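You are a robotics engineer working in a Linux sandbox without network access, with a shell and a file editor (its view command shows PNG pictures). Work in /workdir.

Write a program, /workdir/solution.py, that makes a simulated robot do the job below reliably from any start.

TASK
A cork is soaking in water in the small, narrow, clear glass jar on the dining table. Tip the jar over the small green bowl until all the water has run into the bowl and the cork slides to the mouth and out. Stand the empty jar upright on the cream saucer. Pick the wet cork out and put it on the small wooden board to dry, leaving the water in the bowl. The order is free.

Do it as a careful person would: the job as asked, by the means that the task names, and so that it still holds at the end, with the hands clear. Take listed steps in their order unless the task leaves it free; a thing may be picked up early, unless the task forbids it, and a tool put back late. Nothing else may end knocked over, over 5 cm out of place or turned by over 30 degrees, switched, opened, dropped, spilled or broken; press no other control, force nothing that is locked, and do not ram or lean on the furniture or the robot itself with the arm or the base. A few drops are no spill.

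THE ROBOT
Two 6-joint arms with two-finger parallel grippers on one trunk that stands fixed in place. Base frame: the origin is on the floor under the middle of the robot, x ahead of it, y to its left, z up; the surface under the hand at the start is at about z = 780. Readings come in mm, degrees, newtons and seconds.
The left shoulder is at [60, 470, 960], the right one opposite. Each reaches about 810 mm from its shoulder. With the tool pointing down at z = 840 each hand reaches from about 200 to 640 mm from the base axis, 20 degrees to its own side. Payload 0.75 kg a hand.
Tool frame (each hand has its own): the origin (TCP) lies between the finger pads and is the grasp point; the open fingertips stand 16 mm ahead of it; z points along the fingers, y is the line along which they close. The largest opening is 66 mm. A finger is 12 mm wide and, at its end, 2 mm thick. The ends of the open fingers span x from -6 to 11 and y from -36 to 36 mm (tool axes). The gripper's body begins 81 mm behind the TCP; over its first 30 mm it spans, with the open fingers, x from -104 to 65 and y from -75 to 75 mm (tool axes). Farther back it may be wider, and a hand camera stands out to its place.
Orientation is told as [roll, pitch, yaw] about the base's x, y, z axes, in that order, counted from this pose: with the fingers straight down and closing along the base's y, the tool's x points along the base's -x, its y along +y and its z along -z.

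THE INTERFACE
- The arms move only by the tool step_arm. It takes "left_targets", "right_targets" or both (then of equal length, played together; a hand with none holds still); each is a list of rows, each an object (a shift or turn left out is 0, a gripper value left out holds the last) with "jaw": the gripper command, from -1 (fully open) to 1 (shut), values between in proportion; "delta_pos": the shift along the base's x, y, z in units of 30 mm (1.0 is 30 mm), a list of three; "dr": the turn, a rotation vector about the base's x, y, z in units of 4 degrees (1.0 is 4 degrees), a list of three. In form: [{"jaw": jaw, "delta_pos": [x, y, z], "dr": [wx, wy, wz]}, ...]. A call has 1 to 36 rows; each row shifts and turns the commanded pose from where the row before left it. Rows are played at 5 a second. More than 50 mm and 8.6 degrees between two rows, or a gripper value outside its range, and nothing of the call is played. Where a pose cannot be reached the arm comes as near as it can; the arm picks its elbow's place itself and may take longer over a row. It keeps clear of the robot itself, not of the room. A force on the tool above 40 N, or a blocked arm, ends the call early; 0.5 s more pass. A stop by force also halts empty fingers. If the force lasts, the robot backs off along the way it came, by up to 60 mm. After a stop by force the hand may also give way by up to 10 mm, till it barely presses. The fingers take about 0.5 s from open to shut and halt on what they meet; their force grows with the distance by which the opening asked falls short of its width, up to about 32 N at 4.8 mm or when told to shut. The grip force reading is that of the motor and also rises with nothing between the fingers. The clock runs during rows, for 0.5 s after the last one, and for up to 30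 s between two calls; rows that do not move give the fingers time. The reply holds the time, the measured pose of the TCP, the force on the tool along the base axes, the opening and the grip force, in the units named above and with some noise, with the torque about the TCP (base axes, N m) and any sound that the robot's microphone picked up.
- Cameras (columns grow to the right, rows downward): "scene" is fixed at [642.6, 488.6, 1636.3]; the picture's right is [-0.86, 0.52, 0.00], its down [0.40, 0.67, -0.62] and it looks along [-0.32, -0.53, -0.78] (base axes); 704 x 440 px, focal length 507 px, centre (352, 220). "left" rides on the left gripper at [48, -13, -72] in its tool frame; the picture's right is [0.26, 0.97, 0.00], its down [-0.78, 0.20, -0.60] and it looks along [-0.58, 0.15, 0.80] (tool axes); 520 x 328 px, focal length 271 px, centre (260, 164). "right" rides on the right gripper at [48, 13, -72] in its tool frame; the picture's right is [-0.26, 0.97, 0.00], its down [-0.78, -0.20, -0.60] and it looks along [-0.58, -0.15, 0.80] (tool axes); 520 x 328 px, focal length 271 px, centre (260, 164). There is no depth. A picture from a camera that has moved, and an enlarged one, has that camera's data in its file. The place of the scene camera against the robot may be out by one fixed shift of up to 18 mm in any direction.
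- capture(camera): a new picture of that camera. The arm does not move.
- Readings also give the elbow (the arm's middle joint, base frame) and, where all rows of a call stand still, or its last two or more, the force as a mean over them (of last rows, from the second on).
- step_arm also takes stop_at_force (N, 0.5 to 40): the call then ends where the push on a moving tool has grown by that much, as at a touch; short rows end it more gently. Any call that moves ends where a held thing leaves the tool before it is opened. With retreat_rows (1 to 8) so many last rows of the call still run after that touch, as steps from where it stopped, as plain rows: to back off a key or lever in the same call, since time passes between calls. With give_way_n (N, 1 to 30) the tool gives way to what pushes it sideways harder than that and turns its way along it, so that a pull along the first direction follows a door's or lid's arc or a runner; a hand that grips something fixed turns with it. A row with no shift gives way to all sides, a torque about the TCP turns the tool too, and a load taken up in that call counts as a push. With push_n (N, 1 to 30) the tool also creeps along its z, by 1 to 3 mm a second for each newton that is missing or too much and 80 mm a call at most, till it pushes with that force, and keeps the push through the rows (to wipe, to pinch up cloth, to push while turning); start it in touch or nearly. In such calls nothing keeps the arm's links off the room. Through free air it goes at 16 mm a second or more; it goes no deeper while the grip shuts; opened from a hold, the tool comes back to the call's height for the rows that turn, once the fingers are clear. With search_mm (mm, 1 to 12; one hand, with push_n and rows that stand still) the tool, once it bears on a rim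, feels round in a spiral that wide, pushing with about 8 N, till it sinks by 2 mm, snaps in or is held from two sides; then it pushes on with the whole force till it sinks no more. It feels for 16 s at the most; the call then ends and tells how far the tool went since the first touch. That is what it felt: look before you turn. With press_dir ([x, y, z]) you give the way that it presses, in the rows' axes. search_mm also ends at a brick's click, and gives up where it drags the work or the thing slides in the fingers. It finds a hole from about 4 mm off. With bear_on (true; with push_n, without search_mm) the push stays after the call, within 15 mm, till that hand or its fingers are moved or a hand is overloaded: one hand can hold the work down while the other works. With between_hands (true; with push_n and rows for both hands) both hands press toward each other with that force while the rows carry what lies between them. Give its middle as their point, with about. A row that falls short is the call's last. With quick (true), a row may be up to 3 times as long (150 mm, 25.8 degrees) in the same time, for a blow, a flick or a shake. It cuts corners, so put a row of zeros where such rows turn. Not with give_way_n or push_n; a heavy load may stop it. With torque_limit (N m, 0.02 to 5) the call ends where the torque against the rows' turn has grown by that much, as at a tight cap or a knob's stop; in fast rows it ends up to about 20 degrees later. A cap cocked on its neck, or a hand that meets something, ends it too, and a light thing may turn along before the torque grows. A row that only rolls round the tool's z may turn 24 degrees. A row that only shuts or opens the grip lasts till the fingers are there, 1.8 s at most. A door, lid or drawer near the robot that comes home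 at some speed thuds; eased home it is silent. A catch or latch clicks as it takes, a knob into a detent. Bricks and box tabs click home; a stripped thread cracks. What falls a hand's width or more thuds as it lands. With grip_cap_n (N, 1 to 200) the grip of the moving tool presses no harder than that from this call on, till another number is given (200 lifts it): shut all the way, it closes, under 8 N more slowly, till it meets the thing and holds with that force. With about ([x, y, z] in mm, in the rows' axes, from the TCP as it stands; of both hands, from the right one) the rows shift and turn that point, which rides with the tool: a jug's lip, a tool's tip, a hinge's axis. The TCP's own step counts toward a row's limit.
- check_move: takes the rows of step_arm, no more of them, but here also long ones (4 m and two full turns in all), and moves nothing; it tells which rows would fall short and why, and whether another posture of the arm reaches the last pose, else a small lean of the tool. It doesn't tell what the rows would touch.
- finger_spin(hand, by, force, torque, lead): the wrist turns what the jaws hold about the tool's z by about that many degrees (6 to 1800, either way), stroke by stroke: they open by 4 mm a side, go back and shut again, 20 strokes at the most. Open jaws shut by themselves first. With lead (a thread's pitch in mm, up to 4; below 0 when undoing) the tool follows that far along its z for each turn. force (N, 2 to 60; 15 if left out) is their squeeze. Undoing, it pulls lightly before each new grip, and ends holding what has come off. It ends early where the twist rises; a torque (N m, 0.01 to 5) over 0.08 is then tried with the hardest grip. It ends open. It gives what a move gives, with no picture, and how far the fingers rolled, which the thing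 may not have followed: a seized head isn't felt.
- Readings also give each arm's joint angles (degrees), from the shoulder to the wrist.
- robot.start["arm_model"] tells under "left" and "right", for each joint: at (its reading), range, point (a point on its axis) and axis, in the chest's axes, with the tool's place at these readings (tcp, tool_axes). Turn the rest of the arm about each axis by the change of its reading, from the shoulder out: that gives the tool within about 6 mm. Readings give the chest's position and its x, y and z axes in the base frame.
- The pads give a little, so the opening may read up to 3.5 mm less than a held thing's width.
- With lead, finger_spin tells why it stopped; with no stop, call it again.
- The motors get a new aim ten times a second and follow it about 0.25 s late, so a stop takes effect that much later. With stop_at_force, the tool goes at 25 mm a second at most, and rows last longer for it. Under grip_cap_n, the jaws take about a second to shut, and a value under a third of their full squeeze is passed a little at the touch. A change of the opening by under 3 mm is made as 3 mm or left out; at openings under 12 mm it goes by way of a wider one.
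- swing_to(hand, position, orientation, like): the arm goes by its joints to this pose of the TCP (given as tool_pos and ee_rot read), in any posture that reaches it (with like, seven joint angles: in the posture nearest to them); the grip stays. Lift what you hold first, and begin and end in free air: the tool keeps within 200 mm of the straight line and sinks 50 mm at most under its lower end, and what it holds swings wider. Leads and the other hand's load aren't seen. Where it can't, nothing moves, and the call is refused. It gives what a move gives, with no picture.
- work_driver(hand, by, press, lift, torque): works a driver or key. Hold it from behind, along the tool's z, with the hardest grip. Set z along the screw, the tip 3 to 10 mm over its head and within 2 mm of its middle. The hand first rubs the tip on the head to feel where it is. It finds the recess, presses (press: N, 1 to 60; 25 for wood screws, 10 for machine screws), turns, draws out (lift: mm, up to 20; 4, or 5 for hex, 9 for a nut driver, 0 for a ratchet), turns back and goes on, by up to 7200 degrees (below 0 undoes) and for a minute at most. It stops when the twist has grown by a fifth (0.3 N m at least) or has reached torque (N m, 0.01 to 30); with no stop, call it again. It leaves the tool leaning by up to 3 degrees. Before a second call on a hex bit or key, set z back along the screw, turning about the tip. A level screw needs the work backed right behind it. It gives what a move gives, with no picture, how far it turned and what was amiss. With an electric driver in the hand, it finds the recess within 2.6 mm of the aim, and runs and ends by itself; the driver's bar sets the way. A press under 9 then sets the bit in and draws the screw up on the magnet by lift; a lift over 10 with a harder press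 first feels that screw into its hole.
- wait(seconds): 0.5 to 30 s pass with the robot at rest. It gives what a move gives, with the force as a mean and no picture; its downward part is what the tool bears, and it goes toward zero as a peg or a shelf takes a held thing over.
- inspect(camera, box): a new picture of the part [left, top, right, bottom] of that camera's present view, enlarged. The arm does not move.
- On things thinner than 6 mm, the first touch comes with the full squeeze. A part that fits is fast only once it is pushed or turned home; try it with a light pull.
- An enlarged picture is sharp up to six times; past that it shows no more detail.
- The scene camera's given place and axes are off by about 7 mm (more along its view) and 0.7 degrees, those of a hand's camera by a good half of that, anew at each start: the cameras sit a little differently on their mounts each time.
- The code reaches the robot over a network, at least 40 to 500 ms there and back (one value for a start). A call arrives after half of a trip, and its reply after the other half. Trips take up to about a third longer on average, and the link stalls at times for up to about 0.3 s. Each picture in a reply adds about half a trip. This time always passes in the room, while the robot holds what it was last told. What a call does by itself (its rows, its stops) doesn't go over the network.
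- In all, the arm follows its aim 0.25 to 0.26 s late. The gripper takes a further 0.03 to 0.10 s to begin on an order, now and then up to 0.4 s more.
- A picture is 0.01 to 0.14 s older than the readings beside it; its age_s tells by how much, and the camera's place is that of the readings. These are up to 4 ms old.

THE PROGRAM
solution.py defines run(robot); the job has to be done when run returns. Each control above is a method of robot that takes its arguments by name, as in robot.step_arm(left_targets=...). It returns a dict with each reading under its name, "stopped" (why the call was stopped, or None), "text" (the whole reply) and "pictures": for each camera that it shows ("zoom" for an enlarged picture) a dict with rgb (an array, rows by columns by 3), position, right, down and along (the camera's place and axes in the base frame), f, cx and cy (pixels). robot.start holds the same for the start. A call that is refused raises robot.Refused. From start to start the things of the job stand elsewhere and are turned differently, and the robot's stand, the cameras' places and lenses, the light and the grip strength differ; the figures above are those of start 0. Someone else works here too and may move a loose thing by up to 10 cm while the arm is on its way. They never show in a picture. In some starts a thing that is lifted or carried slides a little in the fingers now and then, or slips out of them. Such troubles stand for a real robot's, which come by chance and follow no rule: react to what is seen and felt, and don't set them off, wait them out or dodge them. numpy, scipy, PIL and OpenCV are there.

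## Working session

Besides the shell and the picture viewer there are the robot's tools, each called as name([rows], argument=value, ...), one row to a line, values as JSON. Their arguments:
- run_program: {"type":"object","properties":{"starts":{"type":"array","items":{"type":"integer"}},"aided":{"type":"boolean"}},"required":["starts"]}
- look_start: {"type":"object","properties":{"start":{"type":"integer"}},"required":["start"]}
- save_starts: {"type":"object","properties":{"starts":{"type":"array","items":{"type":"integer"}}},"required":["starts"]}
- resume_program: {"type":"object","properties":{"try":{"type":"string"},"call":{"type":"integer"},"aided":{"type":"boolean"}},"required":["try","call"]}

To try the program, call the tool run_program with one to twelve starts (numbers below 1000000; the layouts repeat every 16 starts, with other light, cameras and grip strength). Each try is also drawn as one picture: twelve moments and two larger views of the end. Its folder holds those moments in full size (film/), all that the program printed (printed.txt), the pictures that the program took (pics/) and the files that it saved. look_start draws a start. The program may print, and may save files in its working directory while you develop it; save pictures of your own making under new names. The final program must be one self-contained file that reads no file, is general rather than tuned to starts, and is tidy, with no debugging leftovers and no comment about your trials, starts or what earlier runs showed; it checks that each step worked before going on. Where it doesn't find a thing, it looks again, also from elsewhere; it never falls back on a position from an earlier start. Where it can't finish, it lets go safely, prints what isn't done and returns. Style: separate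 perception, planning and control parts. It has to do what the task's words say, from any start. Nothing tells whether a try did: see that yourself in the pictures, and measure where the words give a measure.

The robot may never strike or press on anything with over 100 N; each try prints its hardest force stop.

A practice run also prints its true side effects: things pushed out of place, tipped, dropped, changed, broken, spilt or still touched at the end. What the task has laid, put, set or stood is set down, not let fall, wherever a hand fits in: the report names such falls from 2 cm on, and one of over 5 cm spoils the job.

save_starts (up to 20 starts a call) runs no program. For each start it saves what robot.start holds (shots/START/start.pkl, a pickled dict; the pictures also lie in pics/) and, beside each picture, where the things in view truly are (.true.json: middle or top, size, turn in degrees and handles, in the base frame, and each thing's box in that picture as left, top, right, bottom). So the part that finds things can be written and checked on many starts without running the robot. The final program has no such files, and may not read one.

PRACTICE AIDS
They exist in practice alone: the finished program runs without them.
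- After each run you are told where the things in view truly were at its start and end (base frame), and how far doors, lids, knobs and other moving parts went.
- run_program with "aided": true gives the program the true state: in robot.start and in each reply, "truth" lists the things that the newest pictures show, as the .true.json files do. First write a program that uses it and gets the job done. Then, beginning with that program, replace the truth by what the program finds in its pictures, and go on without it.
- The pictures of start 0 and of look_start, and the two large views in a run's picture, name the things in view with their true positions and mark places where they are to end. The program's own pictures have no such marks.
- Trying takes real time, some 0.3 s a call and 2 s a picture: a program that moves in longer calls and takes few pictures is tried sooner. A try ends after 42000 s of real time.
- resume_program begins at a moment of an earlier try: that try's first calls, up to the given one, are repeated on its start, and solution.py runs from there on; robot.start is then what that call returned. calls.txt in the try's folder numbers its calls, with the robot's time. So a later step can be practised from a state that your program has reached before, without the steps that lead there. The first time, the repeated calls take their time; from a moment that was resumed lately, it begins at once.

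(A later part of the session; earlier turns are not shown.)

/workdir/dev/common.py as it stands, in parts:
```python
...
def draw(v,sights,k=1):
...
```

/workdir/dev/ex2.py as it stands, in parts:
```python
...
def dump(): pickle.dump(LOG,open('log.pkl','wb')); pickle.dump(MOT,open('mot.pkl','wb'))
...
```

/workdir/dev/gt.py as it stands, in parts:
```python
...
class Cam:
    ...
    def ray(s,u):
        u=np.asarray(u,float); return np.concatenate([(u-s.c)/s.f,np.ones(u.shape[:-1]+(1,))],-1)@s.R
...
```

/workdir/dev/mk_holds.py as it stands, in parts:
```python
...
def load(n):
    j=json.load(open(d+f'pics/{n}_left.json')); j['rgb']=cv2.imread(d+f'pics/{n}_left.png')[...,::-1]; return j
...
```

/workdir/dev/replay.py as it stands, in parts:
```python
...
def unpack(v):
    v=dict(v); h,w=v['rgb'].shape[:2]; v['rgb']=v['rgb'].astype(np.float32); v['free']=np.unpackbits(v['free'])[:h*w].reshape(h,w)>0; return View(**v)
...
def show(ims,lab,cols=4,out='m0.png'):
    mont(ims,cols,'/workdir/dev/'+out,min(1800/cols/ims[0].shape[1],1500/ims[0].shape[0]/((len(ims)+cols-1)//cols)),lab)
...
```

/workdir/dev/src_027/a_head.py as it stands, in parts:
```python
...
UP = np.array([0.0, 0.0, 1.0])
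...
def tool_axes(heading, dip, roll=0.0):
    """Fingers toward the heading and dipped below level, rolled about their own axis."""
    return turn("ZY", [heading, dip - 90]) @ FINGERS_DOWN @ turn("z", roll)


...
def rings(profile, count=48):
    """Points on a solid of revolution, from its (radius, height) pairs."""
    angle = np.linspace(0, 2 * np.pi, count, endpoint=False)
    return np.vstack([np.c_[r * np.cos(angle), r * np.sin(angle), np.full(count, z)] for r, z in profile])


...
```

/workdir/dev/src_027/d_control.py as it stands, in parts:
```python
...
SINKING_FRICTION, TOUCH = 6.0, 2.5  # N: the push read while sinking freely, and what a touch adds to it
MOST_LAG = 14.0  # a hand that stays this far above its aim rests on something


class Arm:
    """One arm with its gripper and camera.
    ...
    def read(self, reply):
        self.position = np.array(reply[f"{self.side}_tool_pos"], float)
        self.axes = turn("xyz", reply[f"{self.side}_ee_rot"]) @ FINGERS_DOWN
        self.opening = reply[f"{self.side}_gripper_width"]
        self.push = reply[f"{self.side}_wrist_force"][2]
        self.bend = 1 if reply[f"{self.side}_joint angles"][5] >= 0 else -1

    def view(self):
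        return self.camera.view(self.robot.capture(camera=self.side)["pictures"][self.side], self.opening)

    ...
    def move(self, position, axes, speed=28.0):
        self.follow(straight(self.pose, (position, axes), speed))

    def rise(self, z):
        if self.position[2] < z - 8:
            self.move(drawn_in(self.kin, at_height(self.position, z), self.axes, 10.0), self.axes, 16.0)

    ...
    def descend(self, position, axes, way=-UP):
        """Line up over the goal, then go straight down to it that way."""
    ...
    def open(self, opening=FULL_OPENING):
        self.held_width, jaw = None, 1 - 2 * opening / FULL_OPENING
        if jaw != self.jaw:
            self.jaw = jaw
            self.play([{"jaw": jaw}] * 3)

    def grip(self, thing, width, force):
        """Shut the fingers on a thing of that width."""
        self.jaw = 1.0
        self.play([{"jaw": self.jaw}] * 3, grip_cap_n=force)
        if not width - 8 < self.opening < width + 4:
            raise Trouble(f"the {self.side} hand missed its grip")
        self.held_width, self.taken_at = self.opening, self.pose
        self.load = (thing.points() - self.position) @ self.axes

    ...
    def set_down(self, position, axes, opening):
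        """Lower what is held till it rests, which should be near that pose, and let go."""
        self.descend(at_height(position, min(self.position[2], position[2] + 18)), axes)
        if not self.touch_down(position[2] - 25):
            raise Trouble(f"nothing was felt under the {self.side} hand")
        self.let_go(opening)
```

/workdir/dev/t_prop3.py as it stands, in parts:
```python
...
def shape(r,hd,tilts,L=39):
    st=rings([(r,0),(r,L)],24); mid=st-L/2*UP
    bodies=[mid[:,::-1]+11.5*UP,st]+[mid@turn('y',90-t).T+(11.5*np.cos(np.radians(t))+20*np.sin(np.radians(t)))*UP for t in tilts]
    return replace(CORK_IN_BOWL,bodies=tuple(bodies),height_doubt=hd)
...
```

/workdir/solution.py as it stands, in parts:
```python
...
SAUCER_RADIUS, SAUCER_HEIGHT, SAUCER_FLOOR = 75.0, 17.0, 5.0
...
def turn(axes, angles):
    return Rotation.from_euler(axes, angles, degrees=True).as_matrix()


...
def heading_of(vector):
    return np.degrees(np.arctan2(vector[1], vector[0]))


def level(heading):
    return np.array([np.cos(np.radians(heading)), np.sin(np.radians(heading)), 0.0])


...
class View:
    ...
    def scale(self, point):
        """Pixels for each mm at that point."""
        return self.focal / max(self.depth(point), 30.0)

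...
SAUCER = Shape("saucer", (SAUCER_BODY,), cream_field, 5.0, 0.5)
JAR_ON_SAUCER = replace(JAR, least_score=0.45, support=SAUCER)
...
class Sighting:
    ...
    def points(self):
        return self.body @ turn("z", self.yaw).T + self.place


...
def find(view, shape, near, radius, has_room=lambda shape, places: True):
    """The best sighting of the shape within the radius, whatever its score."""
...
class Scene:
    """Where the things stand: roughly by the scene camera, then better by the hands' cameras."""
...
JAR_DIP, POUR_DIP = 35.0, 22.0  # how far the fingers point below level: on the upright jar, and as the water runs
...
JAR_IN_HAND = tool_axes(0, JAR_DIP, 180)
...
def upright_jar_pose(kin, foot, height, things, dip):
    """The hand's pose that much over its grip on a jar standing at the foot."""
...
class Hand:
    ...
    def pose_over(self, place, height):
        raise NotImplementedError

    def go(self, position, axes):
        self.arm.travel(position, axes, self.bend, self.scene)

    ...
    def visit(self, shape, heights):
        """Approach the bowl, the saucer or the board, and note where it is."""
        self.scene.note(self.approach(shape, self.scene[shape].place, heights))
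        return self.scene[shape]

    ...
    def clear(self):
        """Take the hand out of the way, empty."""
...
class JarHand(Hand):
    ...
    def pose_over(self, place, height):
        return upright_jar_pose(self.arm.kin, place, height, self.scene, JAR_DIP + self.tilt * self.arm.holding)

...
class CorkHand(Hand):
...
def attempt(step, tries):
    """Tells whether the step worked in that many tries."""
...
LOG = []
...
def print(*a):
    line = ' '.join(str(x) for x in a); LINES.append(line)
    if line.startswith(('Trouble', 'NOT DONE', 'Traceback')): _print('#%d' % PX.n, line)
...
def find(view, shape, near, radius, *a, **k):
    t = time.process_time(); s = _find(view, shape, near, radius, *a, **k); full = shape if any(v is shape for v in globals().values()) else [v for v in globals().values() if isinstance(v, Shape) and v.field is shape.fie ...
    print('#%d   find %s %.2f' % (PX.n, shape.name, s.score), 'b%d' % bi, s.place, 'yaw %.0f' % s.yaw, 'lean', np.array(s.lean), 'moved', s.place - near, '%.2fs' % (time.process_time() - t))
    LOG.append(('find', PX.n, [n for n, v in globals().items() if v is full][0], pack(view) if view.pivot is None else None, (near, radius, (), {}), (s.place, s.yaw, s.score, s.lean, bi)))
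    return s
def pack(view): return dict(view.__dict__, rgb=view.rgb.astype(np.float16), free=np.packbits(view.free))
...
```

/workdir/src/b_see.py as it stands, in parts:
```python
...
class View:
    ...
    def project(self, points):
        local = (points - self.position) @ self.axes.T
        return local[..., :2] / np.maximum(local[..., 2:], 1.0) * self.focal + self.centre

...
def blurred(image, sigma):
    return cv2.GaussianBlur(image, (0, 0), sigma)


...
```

```bash
cd /workdir && sed -n 8,62p runs/030_start492/log.txt | cut -c1-200; echo; sed -n 1,62p runs/030_start487/log.txt | grep -v "find jar 0\.[0-9]* b0.* 0\.0[0-9]s" | cut -c1-200 | sed -n 9,40p
```

```text
#0   find bread bowl 0.92 b0 [ 802.7 -106.   781. ] yaw 3 lean [0. 0.] moved [295.8  43.4   0. ] 0.10s
#1 r t=5.2 n=9 [ 412.1 -395.2 1041. ] err [-1.2 -0.  -2.5] dq [-0.2  0.5 -0.1  0.4  0.7 -0.2] way -+-+-- F [-12.9, -2.0, -5.1] w 66.0
#3 l t=10.7 n=1 [ 480.3 -107.8  996. ] err [-1.3  0.4 -5.6] dq [ 0.1  0.3 -0.1  0.5 -0.7 -0.6] way --+-++ F [15.4, -26.0, 2.3] w 66.0
      true cork [470.  20. 810.] tilt 34 yaw -85.0
#4   find bowl 0.77 b0 [ 510.8 -122.8  780.9] yaw -2 lean [0. 0.] moved [ 3.9 26.6 -0.1] 0.13s
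#5 l t=14.6 n=6 [ 488.2   31.8 1026. ] err [ 0.8 -2.1  0.5] dq [-0.1  0.2 -0.4  0.5  0.3 -0.4] way --+--+ F [13.8, -18.9, -0.2] w 66.0
#6   find jar 0.97 b0 [467.2  16.3 781.3] yaw 6 lean [ 0.8 -0.5] moved [-21.  -15.5   0.3] 0.27s
#7 l t=17.2 n=3 [467.2  16.3 951.3] err [0.4 4.4 5.9] dq [-0.2 -1.1  0.9 -0.8  0.   0.9] way +++-++ F [1.4, -3.0, 6.2] w 66.0
#8   find jar 0.77 b0 [472.   22.  782.7] yaw -7 lean [ 1.3 -1.5] moved [4.7 5.7 1.4] 0.30s
#9 l t=19.6 n=2 [472.   22.  907.7] err [-1.  -1.7  0.3] dq [ 0.2  0.1 -0.1 -0.1 -0.1  0.2] way -++-++ F [0.8, -2.7, 4.8] w 66.0
#10   find jar 0.73 b0 [474.3  20.  780.1] yaw 5 lean [-0.6 -1.7] moved [ 2.4 -2.  -2.6] 0.28s
#11 l t=21.8 n=1 [474.3  20.  905. ] err [ 0.1 -0.4 -0.5] dq [-0.   0.1 -0.3  1.2 -0.  -1.3] way -+-++- F [-10.7, 13.6, 3.4] w 66.0
#12 l t=24.2 n=7 [474.3  20.  845.1] err [ 0.8 -0.1 -0.9] dq [-0.2  0.1 -0.  -0.7  0.4  0.5] way -++--+ F [-0.4, -2.0, 4.3] w 66.0
      true glass jar [467.  17. 828.] tilt 1 yaw -90.0
      true cork [467.  17. 809.] tilt 37 yaw -77.0
#13 jaw 45.6 33.0 [475.4, 20.2, 844.0]
      true glass jar [466.  21. 849.] tilt 1 yaw -91.0
      true cork [467.  21. 830.] tilt 38 yaw -78.0
#14 l t=27.5 n=2 [475.4  20.2 874. ] err [-0.7  3.3 -8.8] dq [-0.2  0.5  0.6 -1.2  0.3  0.9] way ---++- F [1.9, -4.7, -9.2] w 45.6
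#15   find jar 0.35 b0 [472.1  21.5 812.8] yaw 7 lean [-0.1 -1.1] moved [-3.8 -1.  -0.4] 0.09s
#15   find jar 0.32 b0 [470.2  25.6 807.6] yaw -1 lean [0.6 0.9] moved [-5.7  3.1 -1.6] 0.08s
#15   find jar 0.50 b0 [472.3  21.6 804.4] yaw 0 lean [ 0.3 -1.4] moved [-3.6 -0.9 -0.8] 0.08s
#15   find jar 0.51 b0 [472.4  22.3 800.9] yaw 2 lean [ 1.5 -1.6] moved [-3.5 -0.2 -0.3] 0.07s
#15   find jar 0.44 b0 [472.2  22.1 796.2] yaw 6 lean [ 1.5 -1.5] moved [-3.7 -0.4 -1. ] 0.07s
#15   find jar 0.47 b0 [472.2  22.  794.6] yaw 8 lean [ 1.3 -1.4] moved [-3.7 -0.5  1.5] 0.07s
#15   find jar 0.46 b0 [471.9  21.3 791.6] yaw 1 lean [ 0.4 -1.1] moved [-4.  -1.2  2.4] 0.07s
#15   find jar 0.25 b0 [475.3  30.1 783.7] yaw -7 lean [-0.2 -0.1] moved [-0.6  7.6 -1.5] 0.07s
#15   find jar 0.29 b0 [470.5  22.2 781.2] yaw 4 lean [1.  0.1] moved [-5.4 -0.3 -0. ] 0.07s
#15   find jar 0.32 b0 [471.   22.1 776. ] yaw -1 lean [ 1.4 -0.6] moved [-4.9 -0.4 -1.2] 0.07s
#15   find jar 0.20 b0 [475.1  29.8 772.2] yaw -12 lean [-0.4  0.4] moved [-0.8  7.3 -1. ] 0.07s
#15   find jar 0.18 b0 [467.6  26.1 769.9] yaw 12 lean [-0.4 -0.3] moved [-8.3  3.6  0.8] 0.10s
#15   find jar 0.49 b0 [472.2  22.3 763.7] yaw 2 lean [ 1.5 -1.2] moved [-3.7 -0.2 -1.5] 0.10s
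      true glass jar [465.  21. 829.] tilt 0 yaw -90.0
      true cork [465.  21. 809.] tilt 37 yaw -78.0
#16 l t=30.7 n=1 [474.7  23.5 874. ] err [ 0.8 -1.3  1.3] dq [-0.   0.1 -0.2 -1.   0.1  1.1] way ---++- F [2.0, -0.9, -9.2] w 45.6
      true glass jar [456. 179. 854.] tilt 1 yaw -78.0
      true saucer [473. 222. 789.] tilt 0 yaw -93.0
      true cork [456. 179. 834.] tilt 37 yaw -65.0
#17 l t=33.9 n=11 [465.6 186.3 896. ] err [ 0.6 -2.8  3.1] dq [ 0.2 -0.2 -0.5  1.   0.2 -0.8] way --+--+ F [10.3, -10.9, -9.6] w 45.6
#18   find saucer 0.45 b0 [469.9 223.  779.5] yaw 5 lean [ 0.7 -0.6] moved [ 4.3 36.6 -1.5] 0.10s
      true glass jar [457. 183. 951.] tilt 1 yaw -77.0
      true cork [457. 183. 931.] tilt 37 yaw -65.0
#19 l t=36.9 n=7 [466.2 183.5 996. ] err [ 0.2  1.8 -0.4] dq [-0.2 -0.1  0.1  0.1 -0.1 -0.2] way ---+-- F [2.3, 0.8, -10.6] w 45.6
      true glass jar [ 456.  185. 1002.] tilt 1 yaw -77.0
      true cork [457. 185. 981.] tilt 37 yaw -65.0
#20 l t=38.7 n=4 [ 465.6  186.3 1046. ] err [-0.3  0.3  0.8] dq [-0.  -0.1 -0.1  0.5 -0.1 -0.5] way ---+-- F [2.6, 0.0, -11.7] w 45.6
#21   find saucer 0.46 b0 [463.1 212.9 780.5] yaw -2 lean [ 0.4 -0.2] moved [-2.4 26.6 -0.5] 0.07s
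#22   find saucer 1.00 b0 [468.4 228.  781.1] yaw 0 lean [0. 0.] moved [168.4 228.    0.1] 0.23s
      true glass jar [ 459.  225. 1003.] tilt 1 yaw -72.0
      true cork [459. 225. 982.] tilt 36 yaw -60.0
#23 l t=41.4 n=3 [ 468.4  228.  1046.1] err [-1.1 -0.6  1.5] dq [ 0.3 -0.2  0.  -0.3 -0.3  0.4] way --+--+ F [12.7, -13.0, -0.8] w 45.6
#24   find saucer 0.88 b0 [464.4 216.9 782.9] yaw -0 lean [1.6 0.1] moved [ -4.  -11.    1.9] 0.08s
      true glass jar [429. 217. 859.] tilt 0 yaw -75.0
      true cork [429. 217. 839.] tilt 37 yaw -63.0
#25 l t=45.0 n=10 [439.9 222.1 902.9] err [-0.5 -0.9  0.7] dq [ 0.  -0.2 -0.1  0.4  0.4 -0.2] way +++--+ F [3.0, -0.3, 5.9] w 45.6

#0   find board 0.65 b0 [ 483.6 -338.8  780.1] yaw -3 lean [ 0.2 -3.3] moved [ 183.6 -338.8   -0.9] 1.01s
#0   find bread bowl 0.83 b0 [792.5 -77.6 781. ] yaw -1 lean [0. 0.] moved [398.4  37.9   0. ] 0.07s
#1 r t=8.2 n=12 [ 412.  -395.3 1041. ] err [-0.9 -0.5 -1.6] dq [-0.5  0.7 -0.5  0.8  1.1 -0.6] way -+-+-- F [-14.2, -1.5, -5.7] w 66.1
#3 l t=13.2 n=1 [ 394.1 -115.5  996. ] err [-1.6  2.2 -2.7] dq [ 0.2  0.1 -0.1  0.4 -1.4 -0.1] way +++-++ F [0.8, -4.2, 5.2] w 66.1
#4   find bowl 0.87 b0 [ 409.  -135.9  786.2] yaw -1 lean [ 0. -0.] moved [ 14.9 -20.4   5.2] 0.19s
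#5 l t=16.3 n=5 [ 442.5    8.5 1026. ] err [-0.8 -1.5 -0.9] dq [ 0.1  0.1 -0.1  0.3  0.1 -0.2] way --+-++ F [8.9, -18.2, 0.4] w 66.1
      true cork [470.  20. 810.] tilt 34 yaw -93.0
#6   find jar 0.99 b0 [480.4  -3.2 784.5] yaw -5 lean [2.2 0.3] moved [ 37.9 -11.7   3.5] 0.28s
#7 l t=18.8 n=3 [480.4  -3.2 954.5] err [ 0.4  0.5 -0.1] dq [-0.1 -0.   0.1 -0.   0.1 -0.1] way -+--++ F [-8.5, 11.4, 2.2] w 66.1
#8   find jar 0.96 b0 [478.3  -0.6 785. ] yaw 1 lean [ 1.1 -0.5] moved [-2.1  2.6  0.5] 0.24s
#9 l t=21.1 n=2 [478.3  -0.6 910. ] err [-0.3  0.3  0.4] dq [-0.  -0.1  0.2 -0.4  0.2  0.3] way +++-++ F [1.9, -3.2, 4.5] w 66.1
#10   find jar 0.93 b0 [475.5   2.2 782.8] yaw -2 lean [ 1.4 -1.4] moved [-2.8  2.8 -2.3] 0.30s
#11 l t=23.1 n=1 [475.5   2.2 907.4] err [ 0.5 -0.1 -1.6] dq [-0.1  0.2 -0.1  0.   0.1  0.3] way +-+-++ F [11.0, -13.9, -5.9] w 66.1
#12 l t=25.4 n=7 [475.5   2.2 847.8] err [0.1 0.4 1.5] dq [-0.1 -0.3  0.2  0.1  0.2  0. ] way +++-++ F [-0.2, -0.4, 4.6] w 66.1
      true glass jar [468.  16. 828.] tilt 1 yaw -91.0
      true cork [468.  17. 810.] tilt 37 yaw -100.0
#13 jaw 47.2 20.8 [475.7, 1.7, 849.3]
   TEXT stopped in row 3 (left hand): the held thing left the tool; the commanded pose is now the measured one ['stopped in row 3 (left hand): the held thing left the tool; the commanded pose is now t
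      true glass jar [459.  24. 828.] tilt 0 yaw -75.0
      true cork [459.  26. 809.] tilt 35 yaw -85.0
      true cork [459.  24. 809.] tilt 38 yaw -84.0
#15 jaw 0.0 15.7 [475.4, -0.0, 883.1]
#15 l t=30.9 n=2 [475.7   1.7 879.3] err [-0.3 -1.7  3.8] dq [ 0.1 -0.3  0.  -0.7  0.2  0.7] way +--+-- F [1.6, -2.0, 0.8] w 0.0
Trouble: the left hand lost its hold.
#16 jaw 66.1 0.1 [475.4, -0.1, 883.2]
#17 l t=34.7 n=5 [442.9  18.  923.6] err [ 1.8 -3.8 15.1] dq [-0.  -1.  -0.8  0.6  0.3 -1. ] way +-++-- F [10.7, -12.5, -6.4] w 66.1
#18 l t=35.9 n=1 [444.7  14.2 951. ] err [-0.8 -0.1  0.1] dq [ 0.  -0.1  0.1  0.2  0.1 -0. ] way +--+-- F [0.3, 0.6, -8.8] w 66.1
#19 l t=37.3 n=2 [443.9  14.1 976. ] err [ 0.5 -0.5  0.1] dq [ 0.1  0.2 -0.3  0.2 -0.4 -0.4] way +--+-- F [0.6, 0.8, -8.4] w 66.1
#20 l t=39.1 n=3 [ 475.4    0.  1026. ] err [-0.1 -1.3  0.4] dq [ 0.2  0.2 -0.5 -0.1 -0.4 -0. ] way -+-+-- F [-10.3, 15.9, -3.0] w 66.1
#21   find jar 0.93 b0 [476.4  -3.4 773.8] yaw 8 lean [ 0.5 -0.5] moved [ 1.  -3.4 -7.2] 0.53s
#22 l t=42.1 n=3 [476.4  -3.4 943.8] err [-1.4  3.6 -0.4] dq [-0.1 -0.6  1.1 -0.3  0.3  0.6] way -++-++ F [-1.5, -1.8, 4.9] w 66.1
#23   find jar 0.88 b0 [468.9  -0.1 772.4] yaw 8 lean [-0.3 -0.3] moved [-7.5  3.4 -1.4] 0.36s
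```

View /workdir/runs/030_start492/film.png

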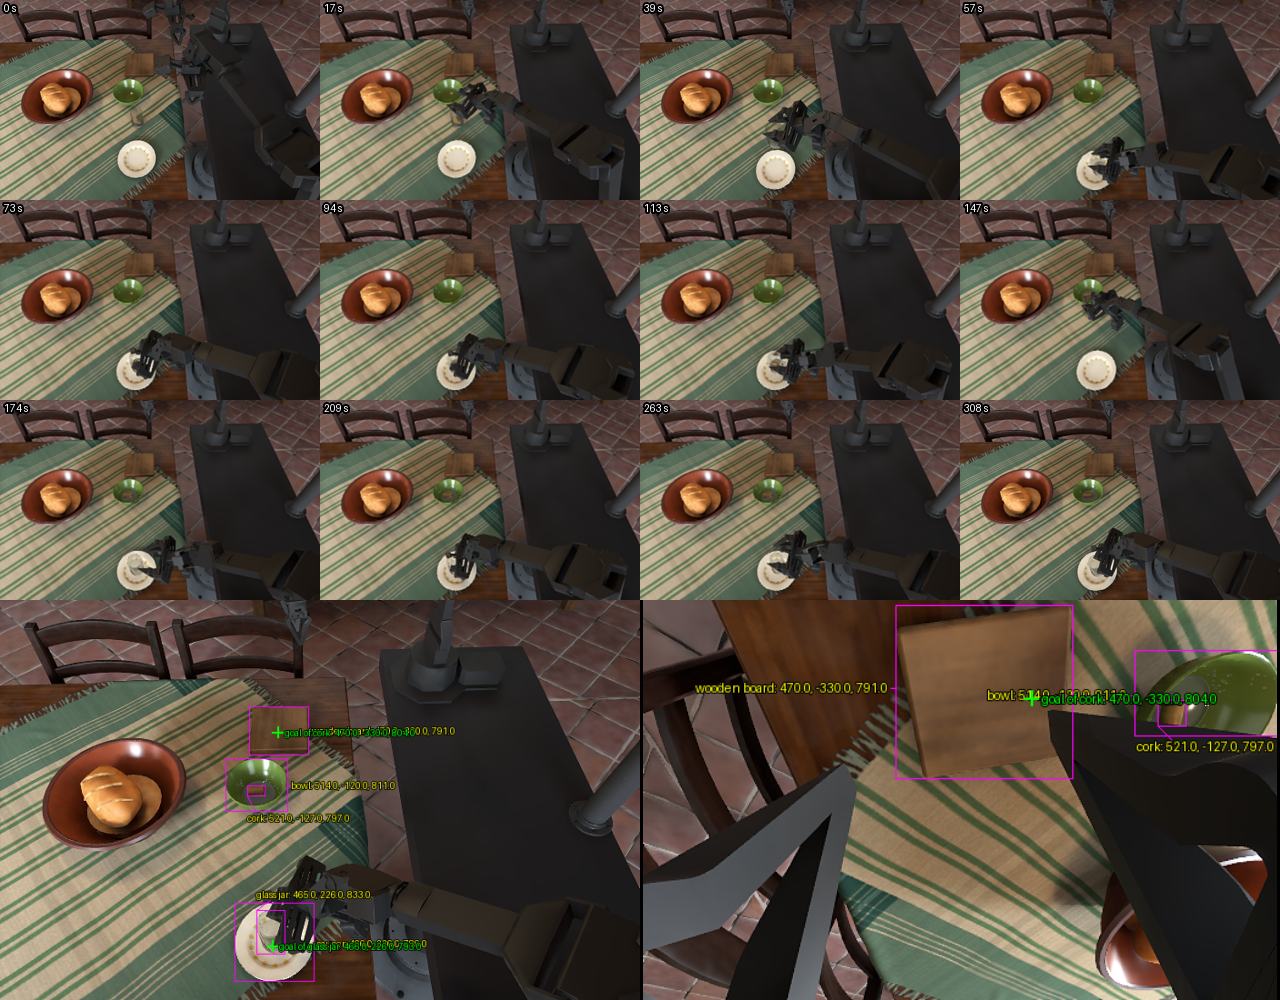

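```bash
cd /workdir/dev && cat > t_piv4.py <<'E'
from replay import *
D=[(d,)+r for d in sorted(os.listdir('../runs')) if d[:3]=='030' for r in pickle.load(open(f'../runs/{d}/data.pkl','rb'))]
if __name__=='__main__':
    ims=[];lab=[]
    for d,kind,delta,h,v,lp,cp,J in D:
        if kind.endswith(sys.argv[1]): ims.append(draw(unpack(v),[])[30:310,100:420]); lab.append(f'{d[9:]} d{delta} h{h:.0f} tilt{J["tilt"]}')
    show(ims[:30],lab[:30],6)
E
python t_piv4.py 25; cp m0.png m1.png;  python t_piv4.py 45
```

```text
(no output)
```

View /workdir/dev/m1.png

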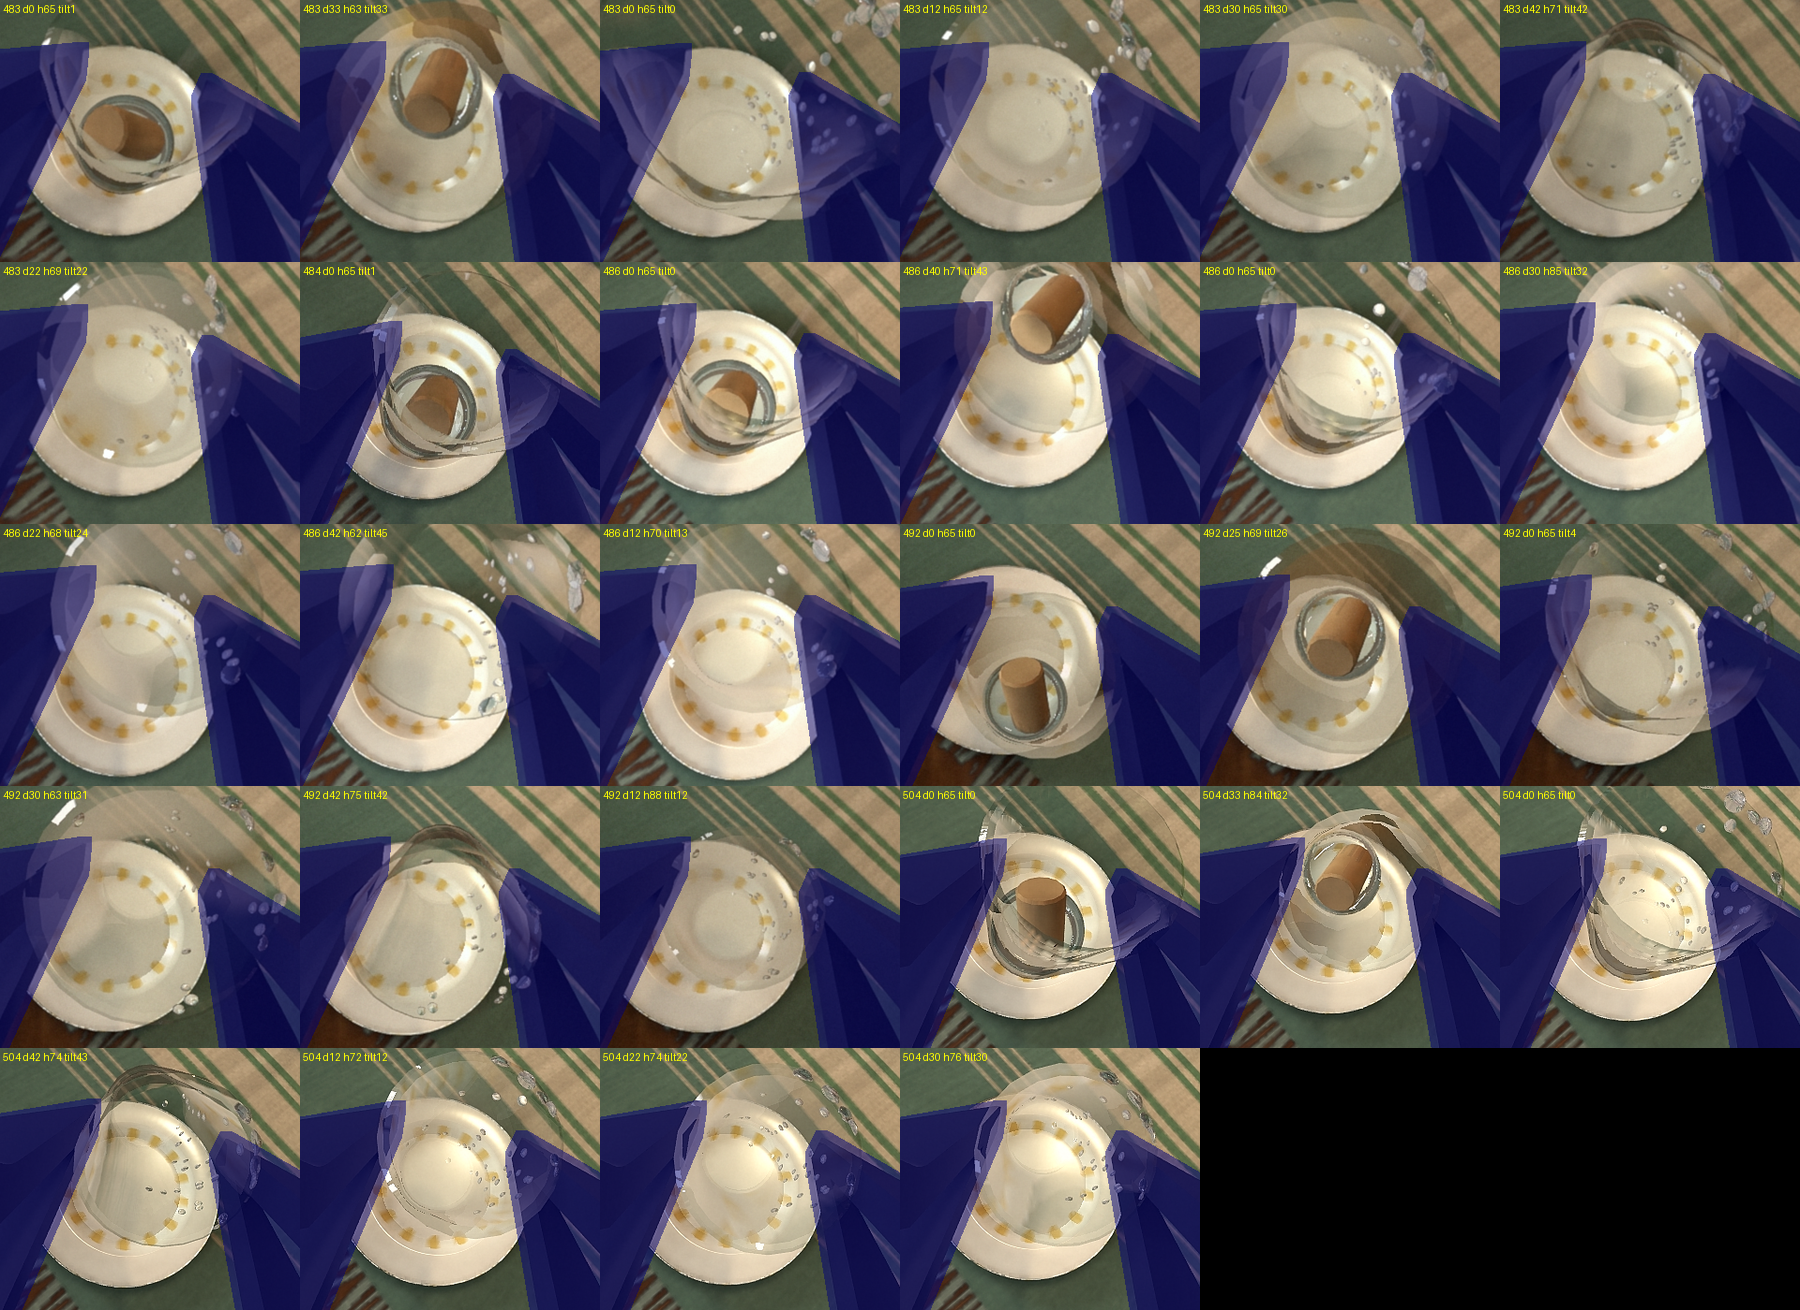

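```bash
cd /workdir/dev && cat > t_piv5.py <<'E'
from t_piv4 import *
ims=[];lab=[]
for d,kind,delta,h,v,lp,cp,J in D:
    if kind=='empty'+sys.argv[1]:
        v=unpack(v); f=np.log(blurred(v.rgb[...,0],1.0)+5); m=np.percentile(f[v.free],93); g=np.clip(200+(f-m)*500,0,255).astype(np.uint8); im=np.dstack([g]*3)
        R=lp[1]@tool_axes(0,35+J['tilt'],180).T
        for p in v.project((rings([(22,6)],16)-h*UP)@R.T+v.pivot): cv2.circle(im,tuple(p.astype(int)),1,(255,0,0),-1)
        ims.append(im[30:310,100:420]); lab.append(f'{d[9:]} d{delta} h{h:.0f} tilt{J["tilt"]}')
show(ims[:30],lab[:30],5)
E
python t_piv5.py 45
```

```text
(no output)
```

View /workdir/dev/m0.png

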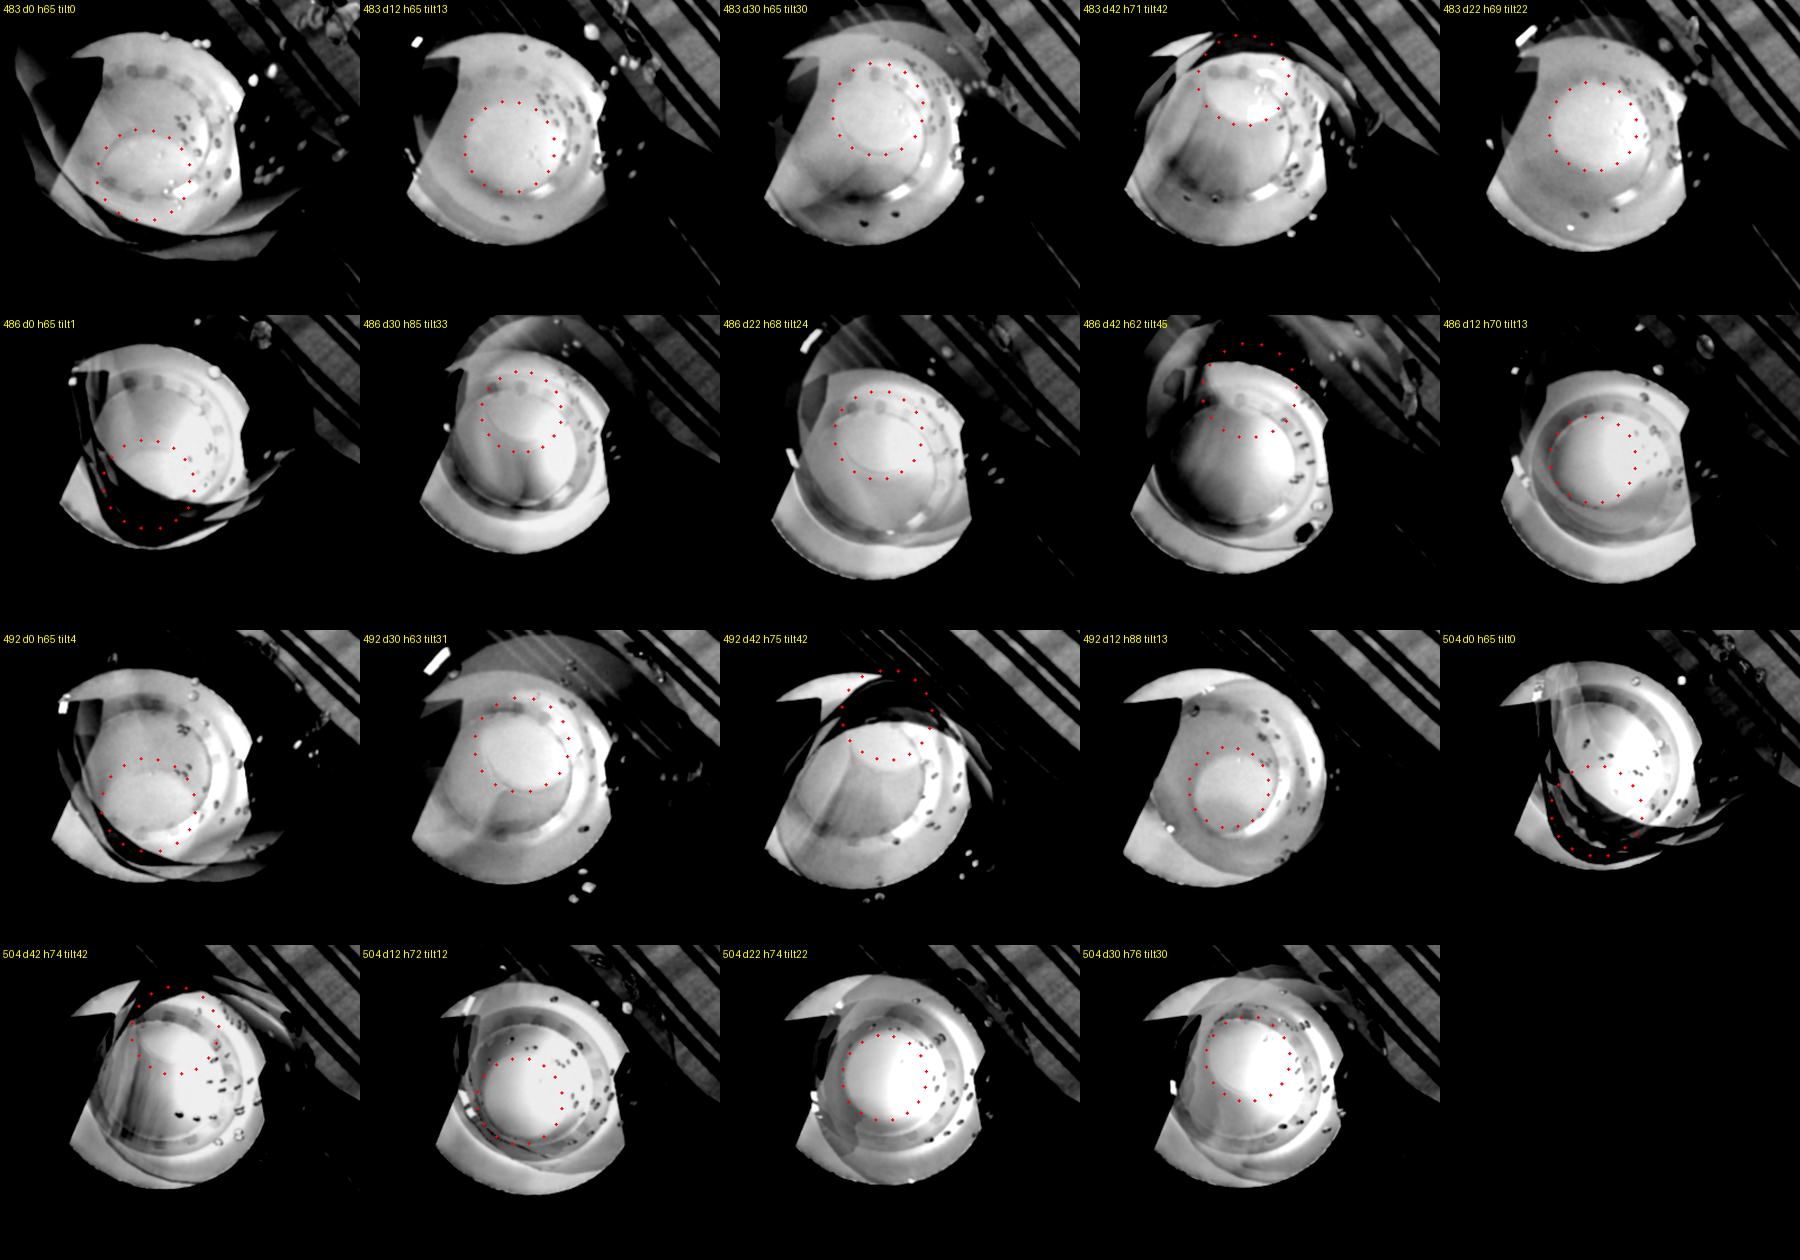

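```bash
cd /workdir && python - <<'E'
def sub(path, old, new):
    s=open(path).read(); assert s.count(old)==1,(path,old,s.count(old)); open(path,'w').write(s.replace(old,new))
D='src/d_control.py'
sub(D,'''        self.load = (thing.points() - self.position) @ self.axes''','''        self.load = (thing.points() - SLIDE_ALLOWANCE * UP - self.position) @ self.axes''')
sub(D,'''MOST_LAG = 14.0  # a hand that stays this far above its aim rests on something
''','''MOST_LAG = 14.0  # a hand that stays this far above its aim rests on something
SLIDE_ALLOWANCE = 12.0  # a held thing is carried as if it hung this much lower
''')
E
cat > dev/z_gen.py <<'E'

# ---------------- data generation: the jar held at known pivots
def gen(robot):
    arms = Arm(robot, "left"), Arm(robot, "right")
    scene = Scene(robot.start["pictures"]["scene"], [arm.camera.first_view for arm in arms])
    left, right = JarHand(arms[0], scene), CorkHand(arms[1], scene); arm = left.arm; kin = arm.kin
    DATA = []; rng = np.random.default_rng(int(abs(robot.start['left_tool_pos'][1]) * 10))
    sv = scene.view(robot.start["pictures"]["scene"])
    def true(): return [t for t in [x for x in LOG if x[0] == 'call' and any(t['name'] == 'glass jar' for t in x[4].get('truth', []))][-1][4]['truth'] if t['name'] == 'glass jar'][0]
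    def zoom(kind, delta, h):
        v = scene.view(robot.start["pictures"]["scene"]); mid = arm.position - 20 * (arm.axes @ JAR_IN_HAND[2]); c = v.project(mid); r = 105 * v.scale(mid)
        pic = robot.inspect(camera="scene", box=[int(c[0] - r), int(c[1] - r), int(c[0] + r), int(c[1] + r)])["pictures"]["zoom"]
        DATA.append((kind, delta, h, pack(scene.view(pic)), arm.pose, scene[SAUCER].place, true())); print('REC', kind, delta, h, true()['tilt'], np.shape(pic['rgb']), pic['f'])
    def looks(kind, delta, h):
        left.tilt = 0; s = scene[SAUCER].place; p, a = left.pose_over(s, 50); ray = sv.position + scene.shift - s
        left.go(p, a)
        for roll in (30, 55):
            axes = a @ turn('z', roll); mid = s + ray / ray[2] * 105
            arm.move(mid + 25 * (axes @ JAR_IN_HAND[2]), axes); zoom(kind + str(roll), delta, h)
        arm.move(p, a)
    def cycle(kind, delta):
        h = rng.uniform(62, 82); floor = scene[SAUCER].place + SAUCER_FLOOR * UP
        left.tilt = 0; left.go(*left.pose_over(floor, 60)); jar = find(arm.view(), JAR_ON_SAUCER, floor, 20)
        place = jar.place if jar.score > .65 else LAST[0]
        p, axes = upright_jar_pose(kin, place, 0, scene, JAR_DIP + delta); place = place + delta * .15 * level(heading_of(axes[:, 2]))
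        arm.move(place + (h + 60) * UP, axes); arm.descend(place + h * UP, axes); arm.grip(jar, 52, 30); arm.rise(arm.position[2] + 50)
        looks(kind, delta, h); left.tilt = delta; stand(h)
    LAST = [None]
    def stand(h):
        floor = left.visit(SAUCER, (55, 50)).place + SAUCER_FLOOR * UP
        arm.set_down(*left.pose_over(floor, 0), 66); LAST[0] = floor; print('SET', true())
    try:
        right.clear(); attempt(left.empty_jar, 5); looks('empty', 0, 65); stand(65)
        for delta in rng.permutation([12, 22, 30, 42])[:3]: cycle('empty', delta)
    finally:
        pickle.dump(DATA, open('data.pkl', 'wb'))
_run = gen
E
cd dev; ./build.sh dev; cat z_gen.py >> ../solution.py; python -m py_compile ../solution.py; rm -rf ../__pycache__; python - <<'E'
from common import *
P=np.array([pickle.load(open(f'../shots/{n}/start.pkl','rb'))['pictures']['scene']['position'] for n in list(range(16))+list(range(100,140))]); print(P.min(0),P.max(0)); print(P[:16])
E
```

```text
1261 solution.py
[   29.7 -1398.6  1415.8] [1377.3 1317.2 1987.5]
[[  642.6   488.6  1636.3]
 [   29.7 -1285.3  1870.7]
 [  929.6  -371.3  1519.5]
 [  315.3  -652.6  1548.9]
 [   89.6 -1005.7  1670. ]
 [  615.1   412.5  1681.7]
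 [  442.8   506.   1664.1]
 [  313.5  -780.2  1510.7]
 [  498.6   546.7  1610.4]
 [ 1377.3  -287.3  1573.8]
 [  755.   -559.   1555.8]
 [   91.2  1317.2  1802.2]
 [  623.6   434.6  1639.8]
 [  838.9   -76.   1718.2]
 [ 1009.7 -1274.3  1866.3]
 [  822.3 -1398.6  1834. ]]
```

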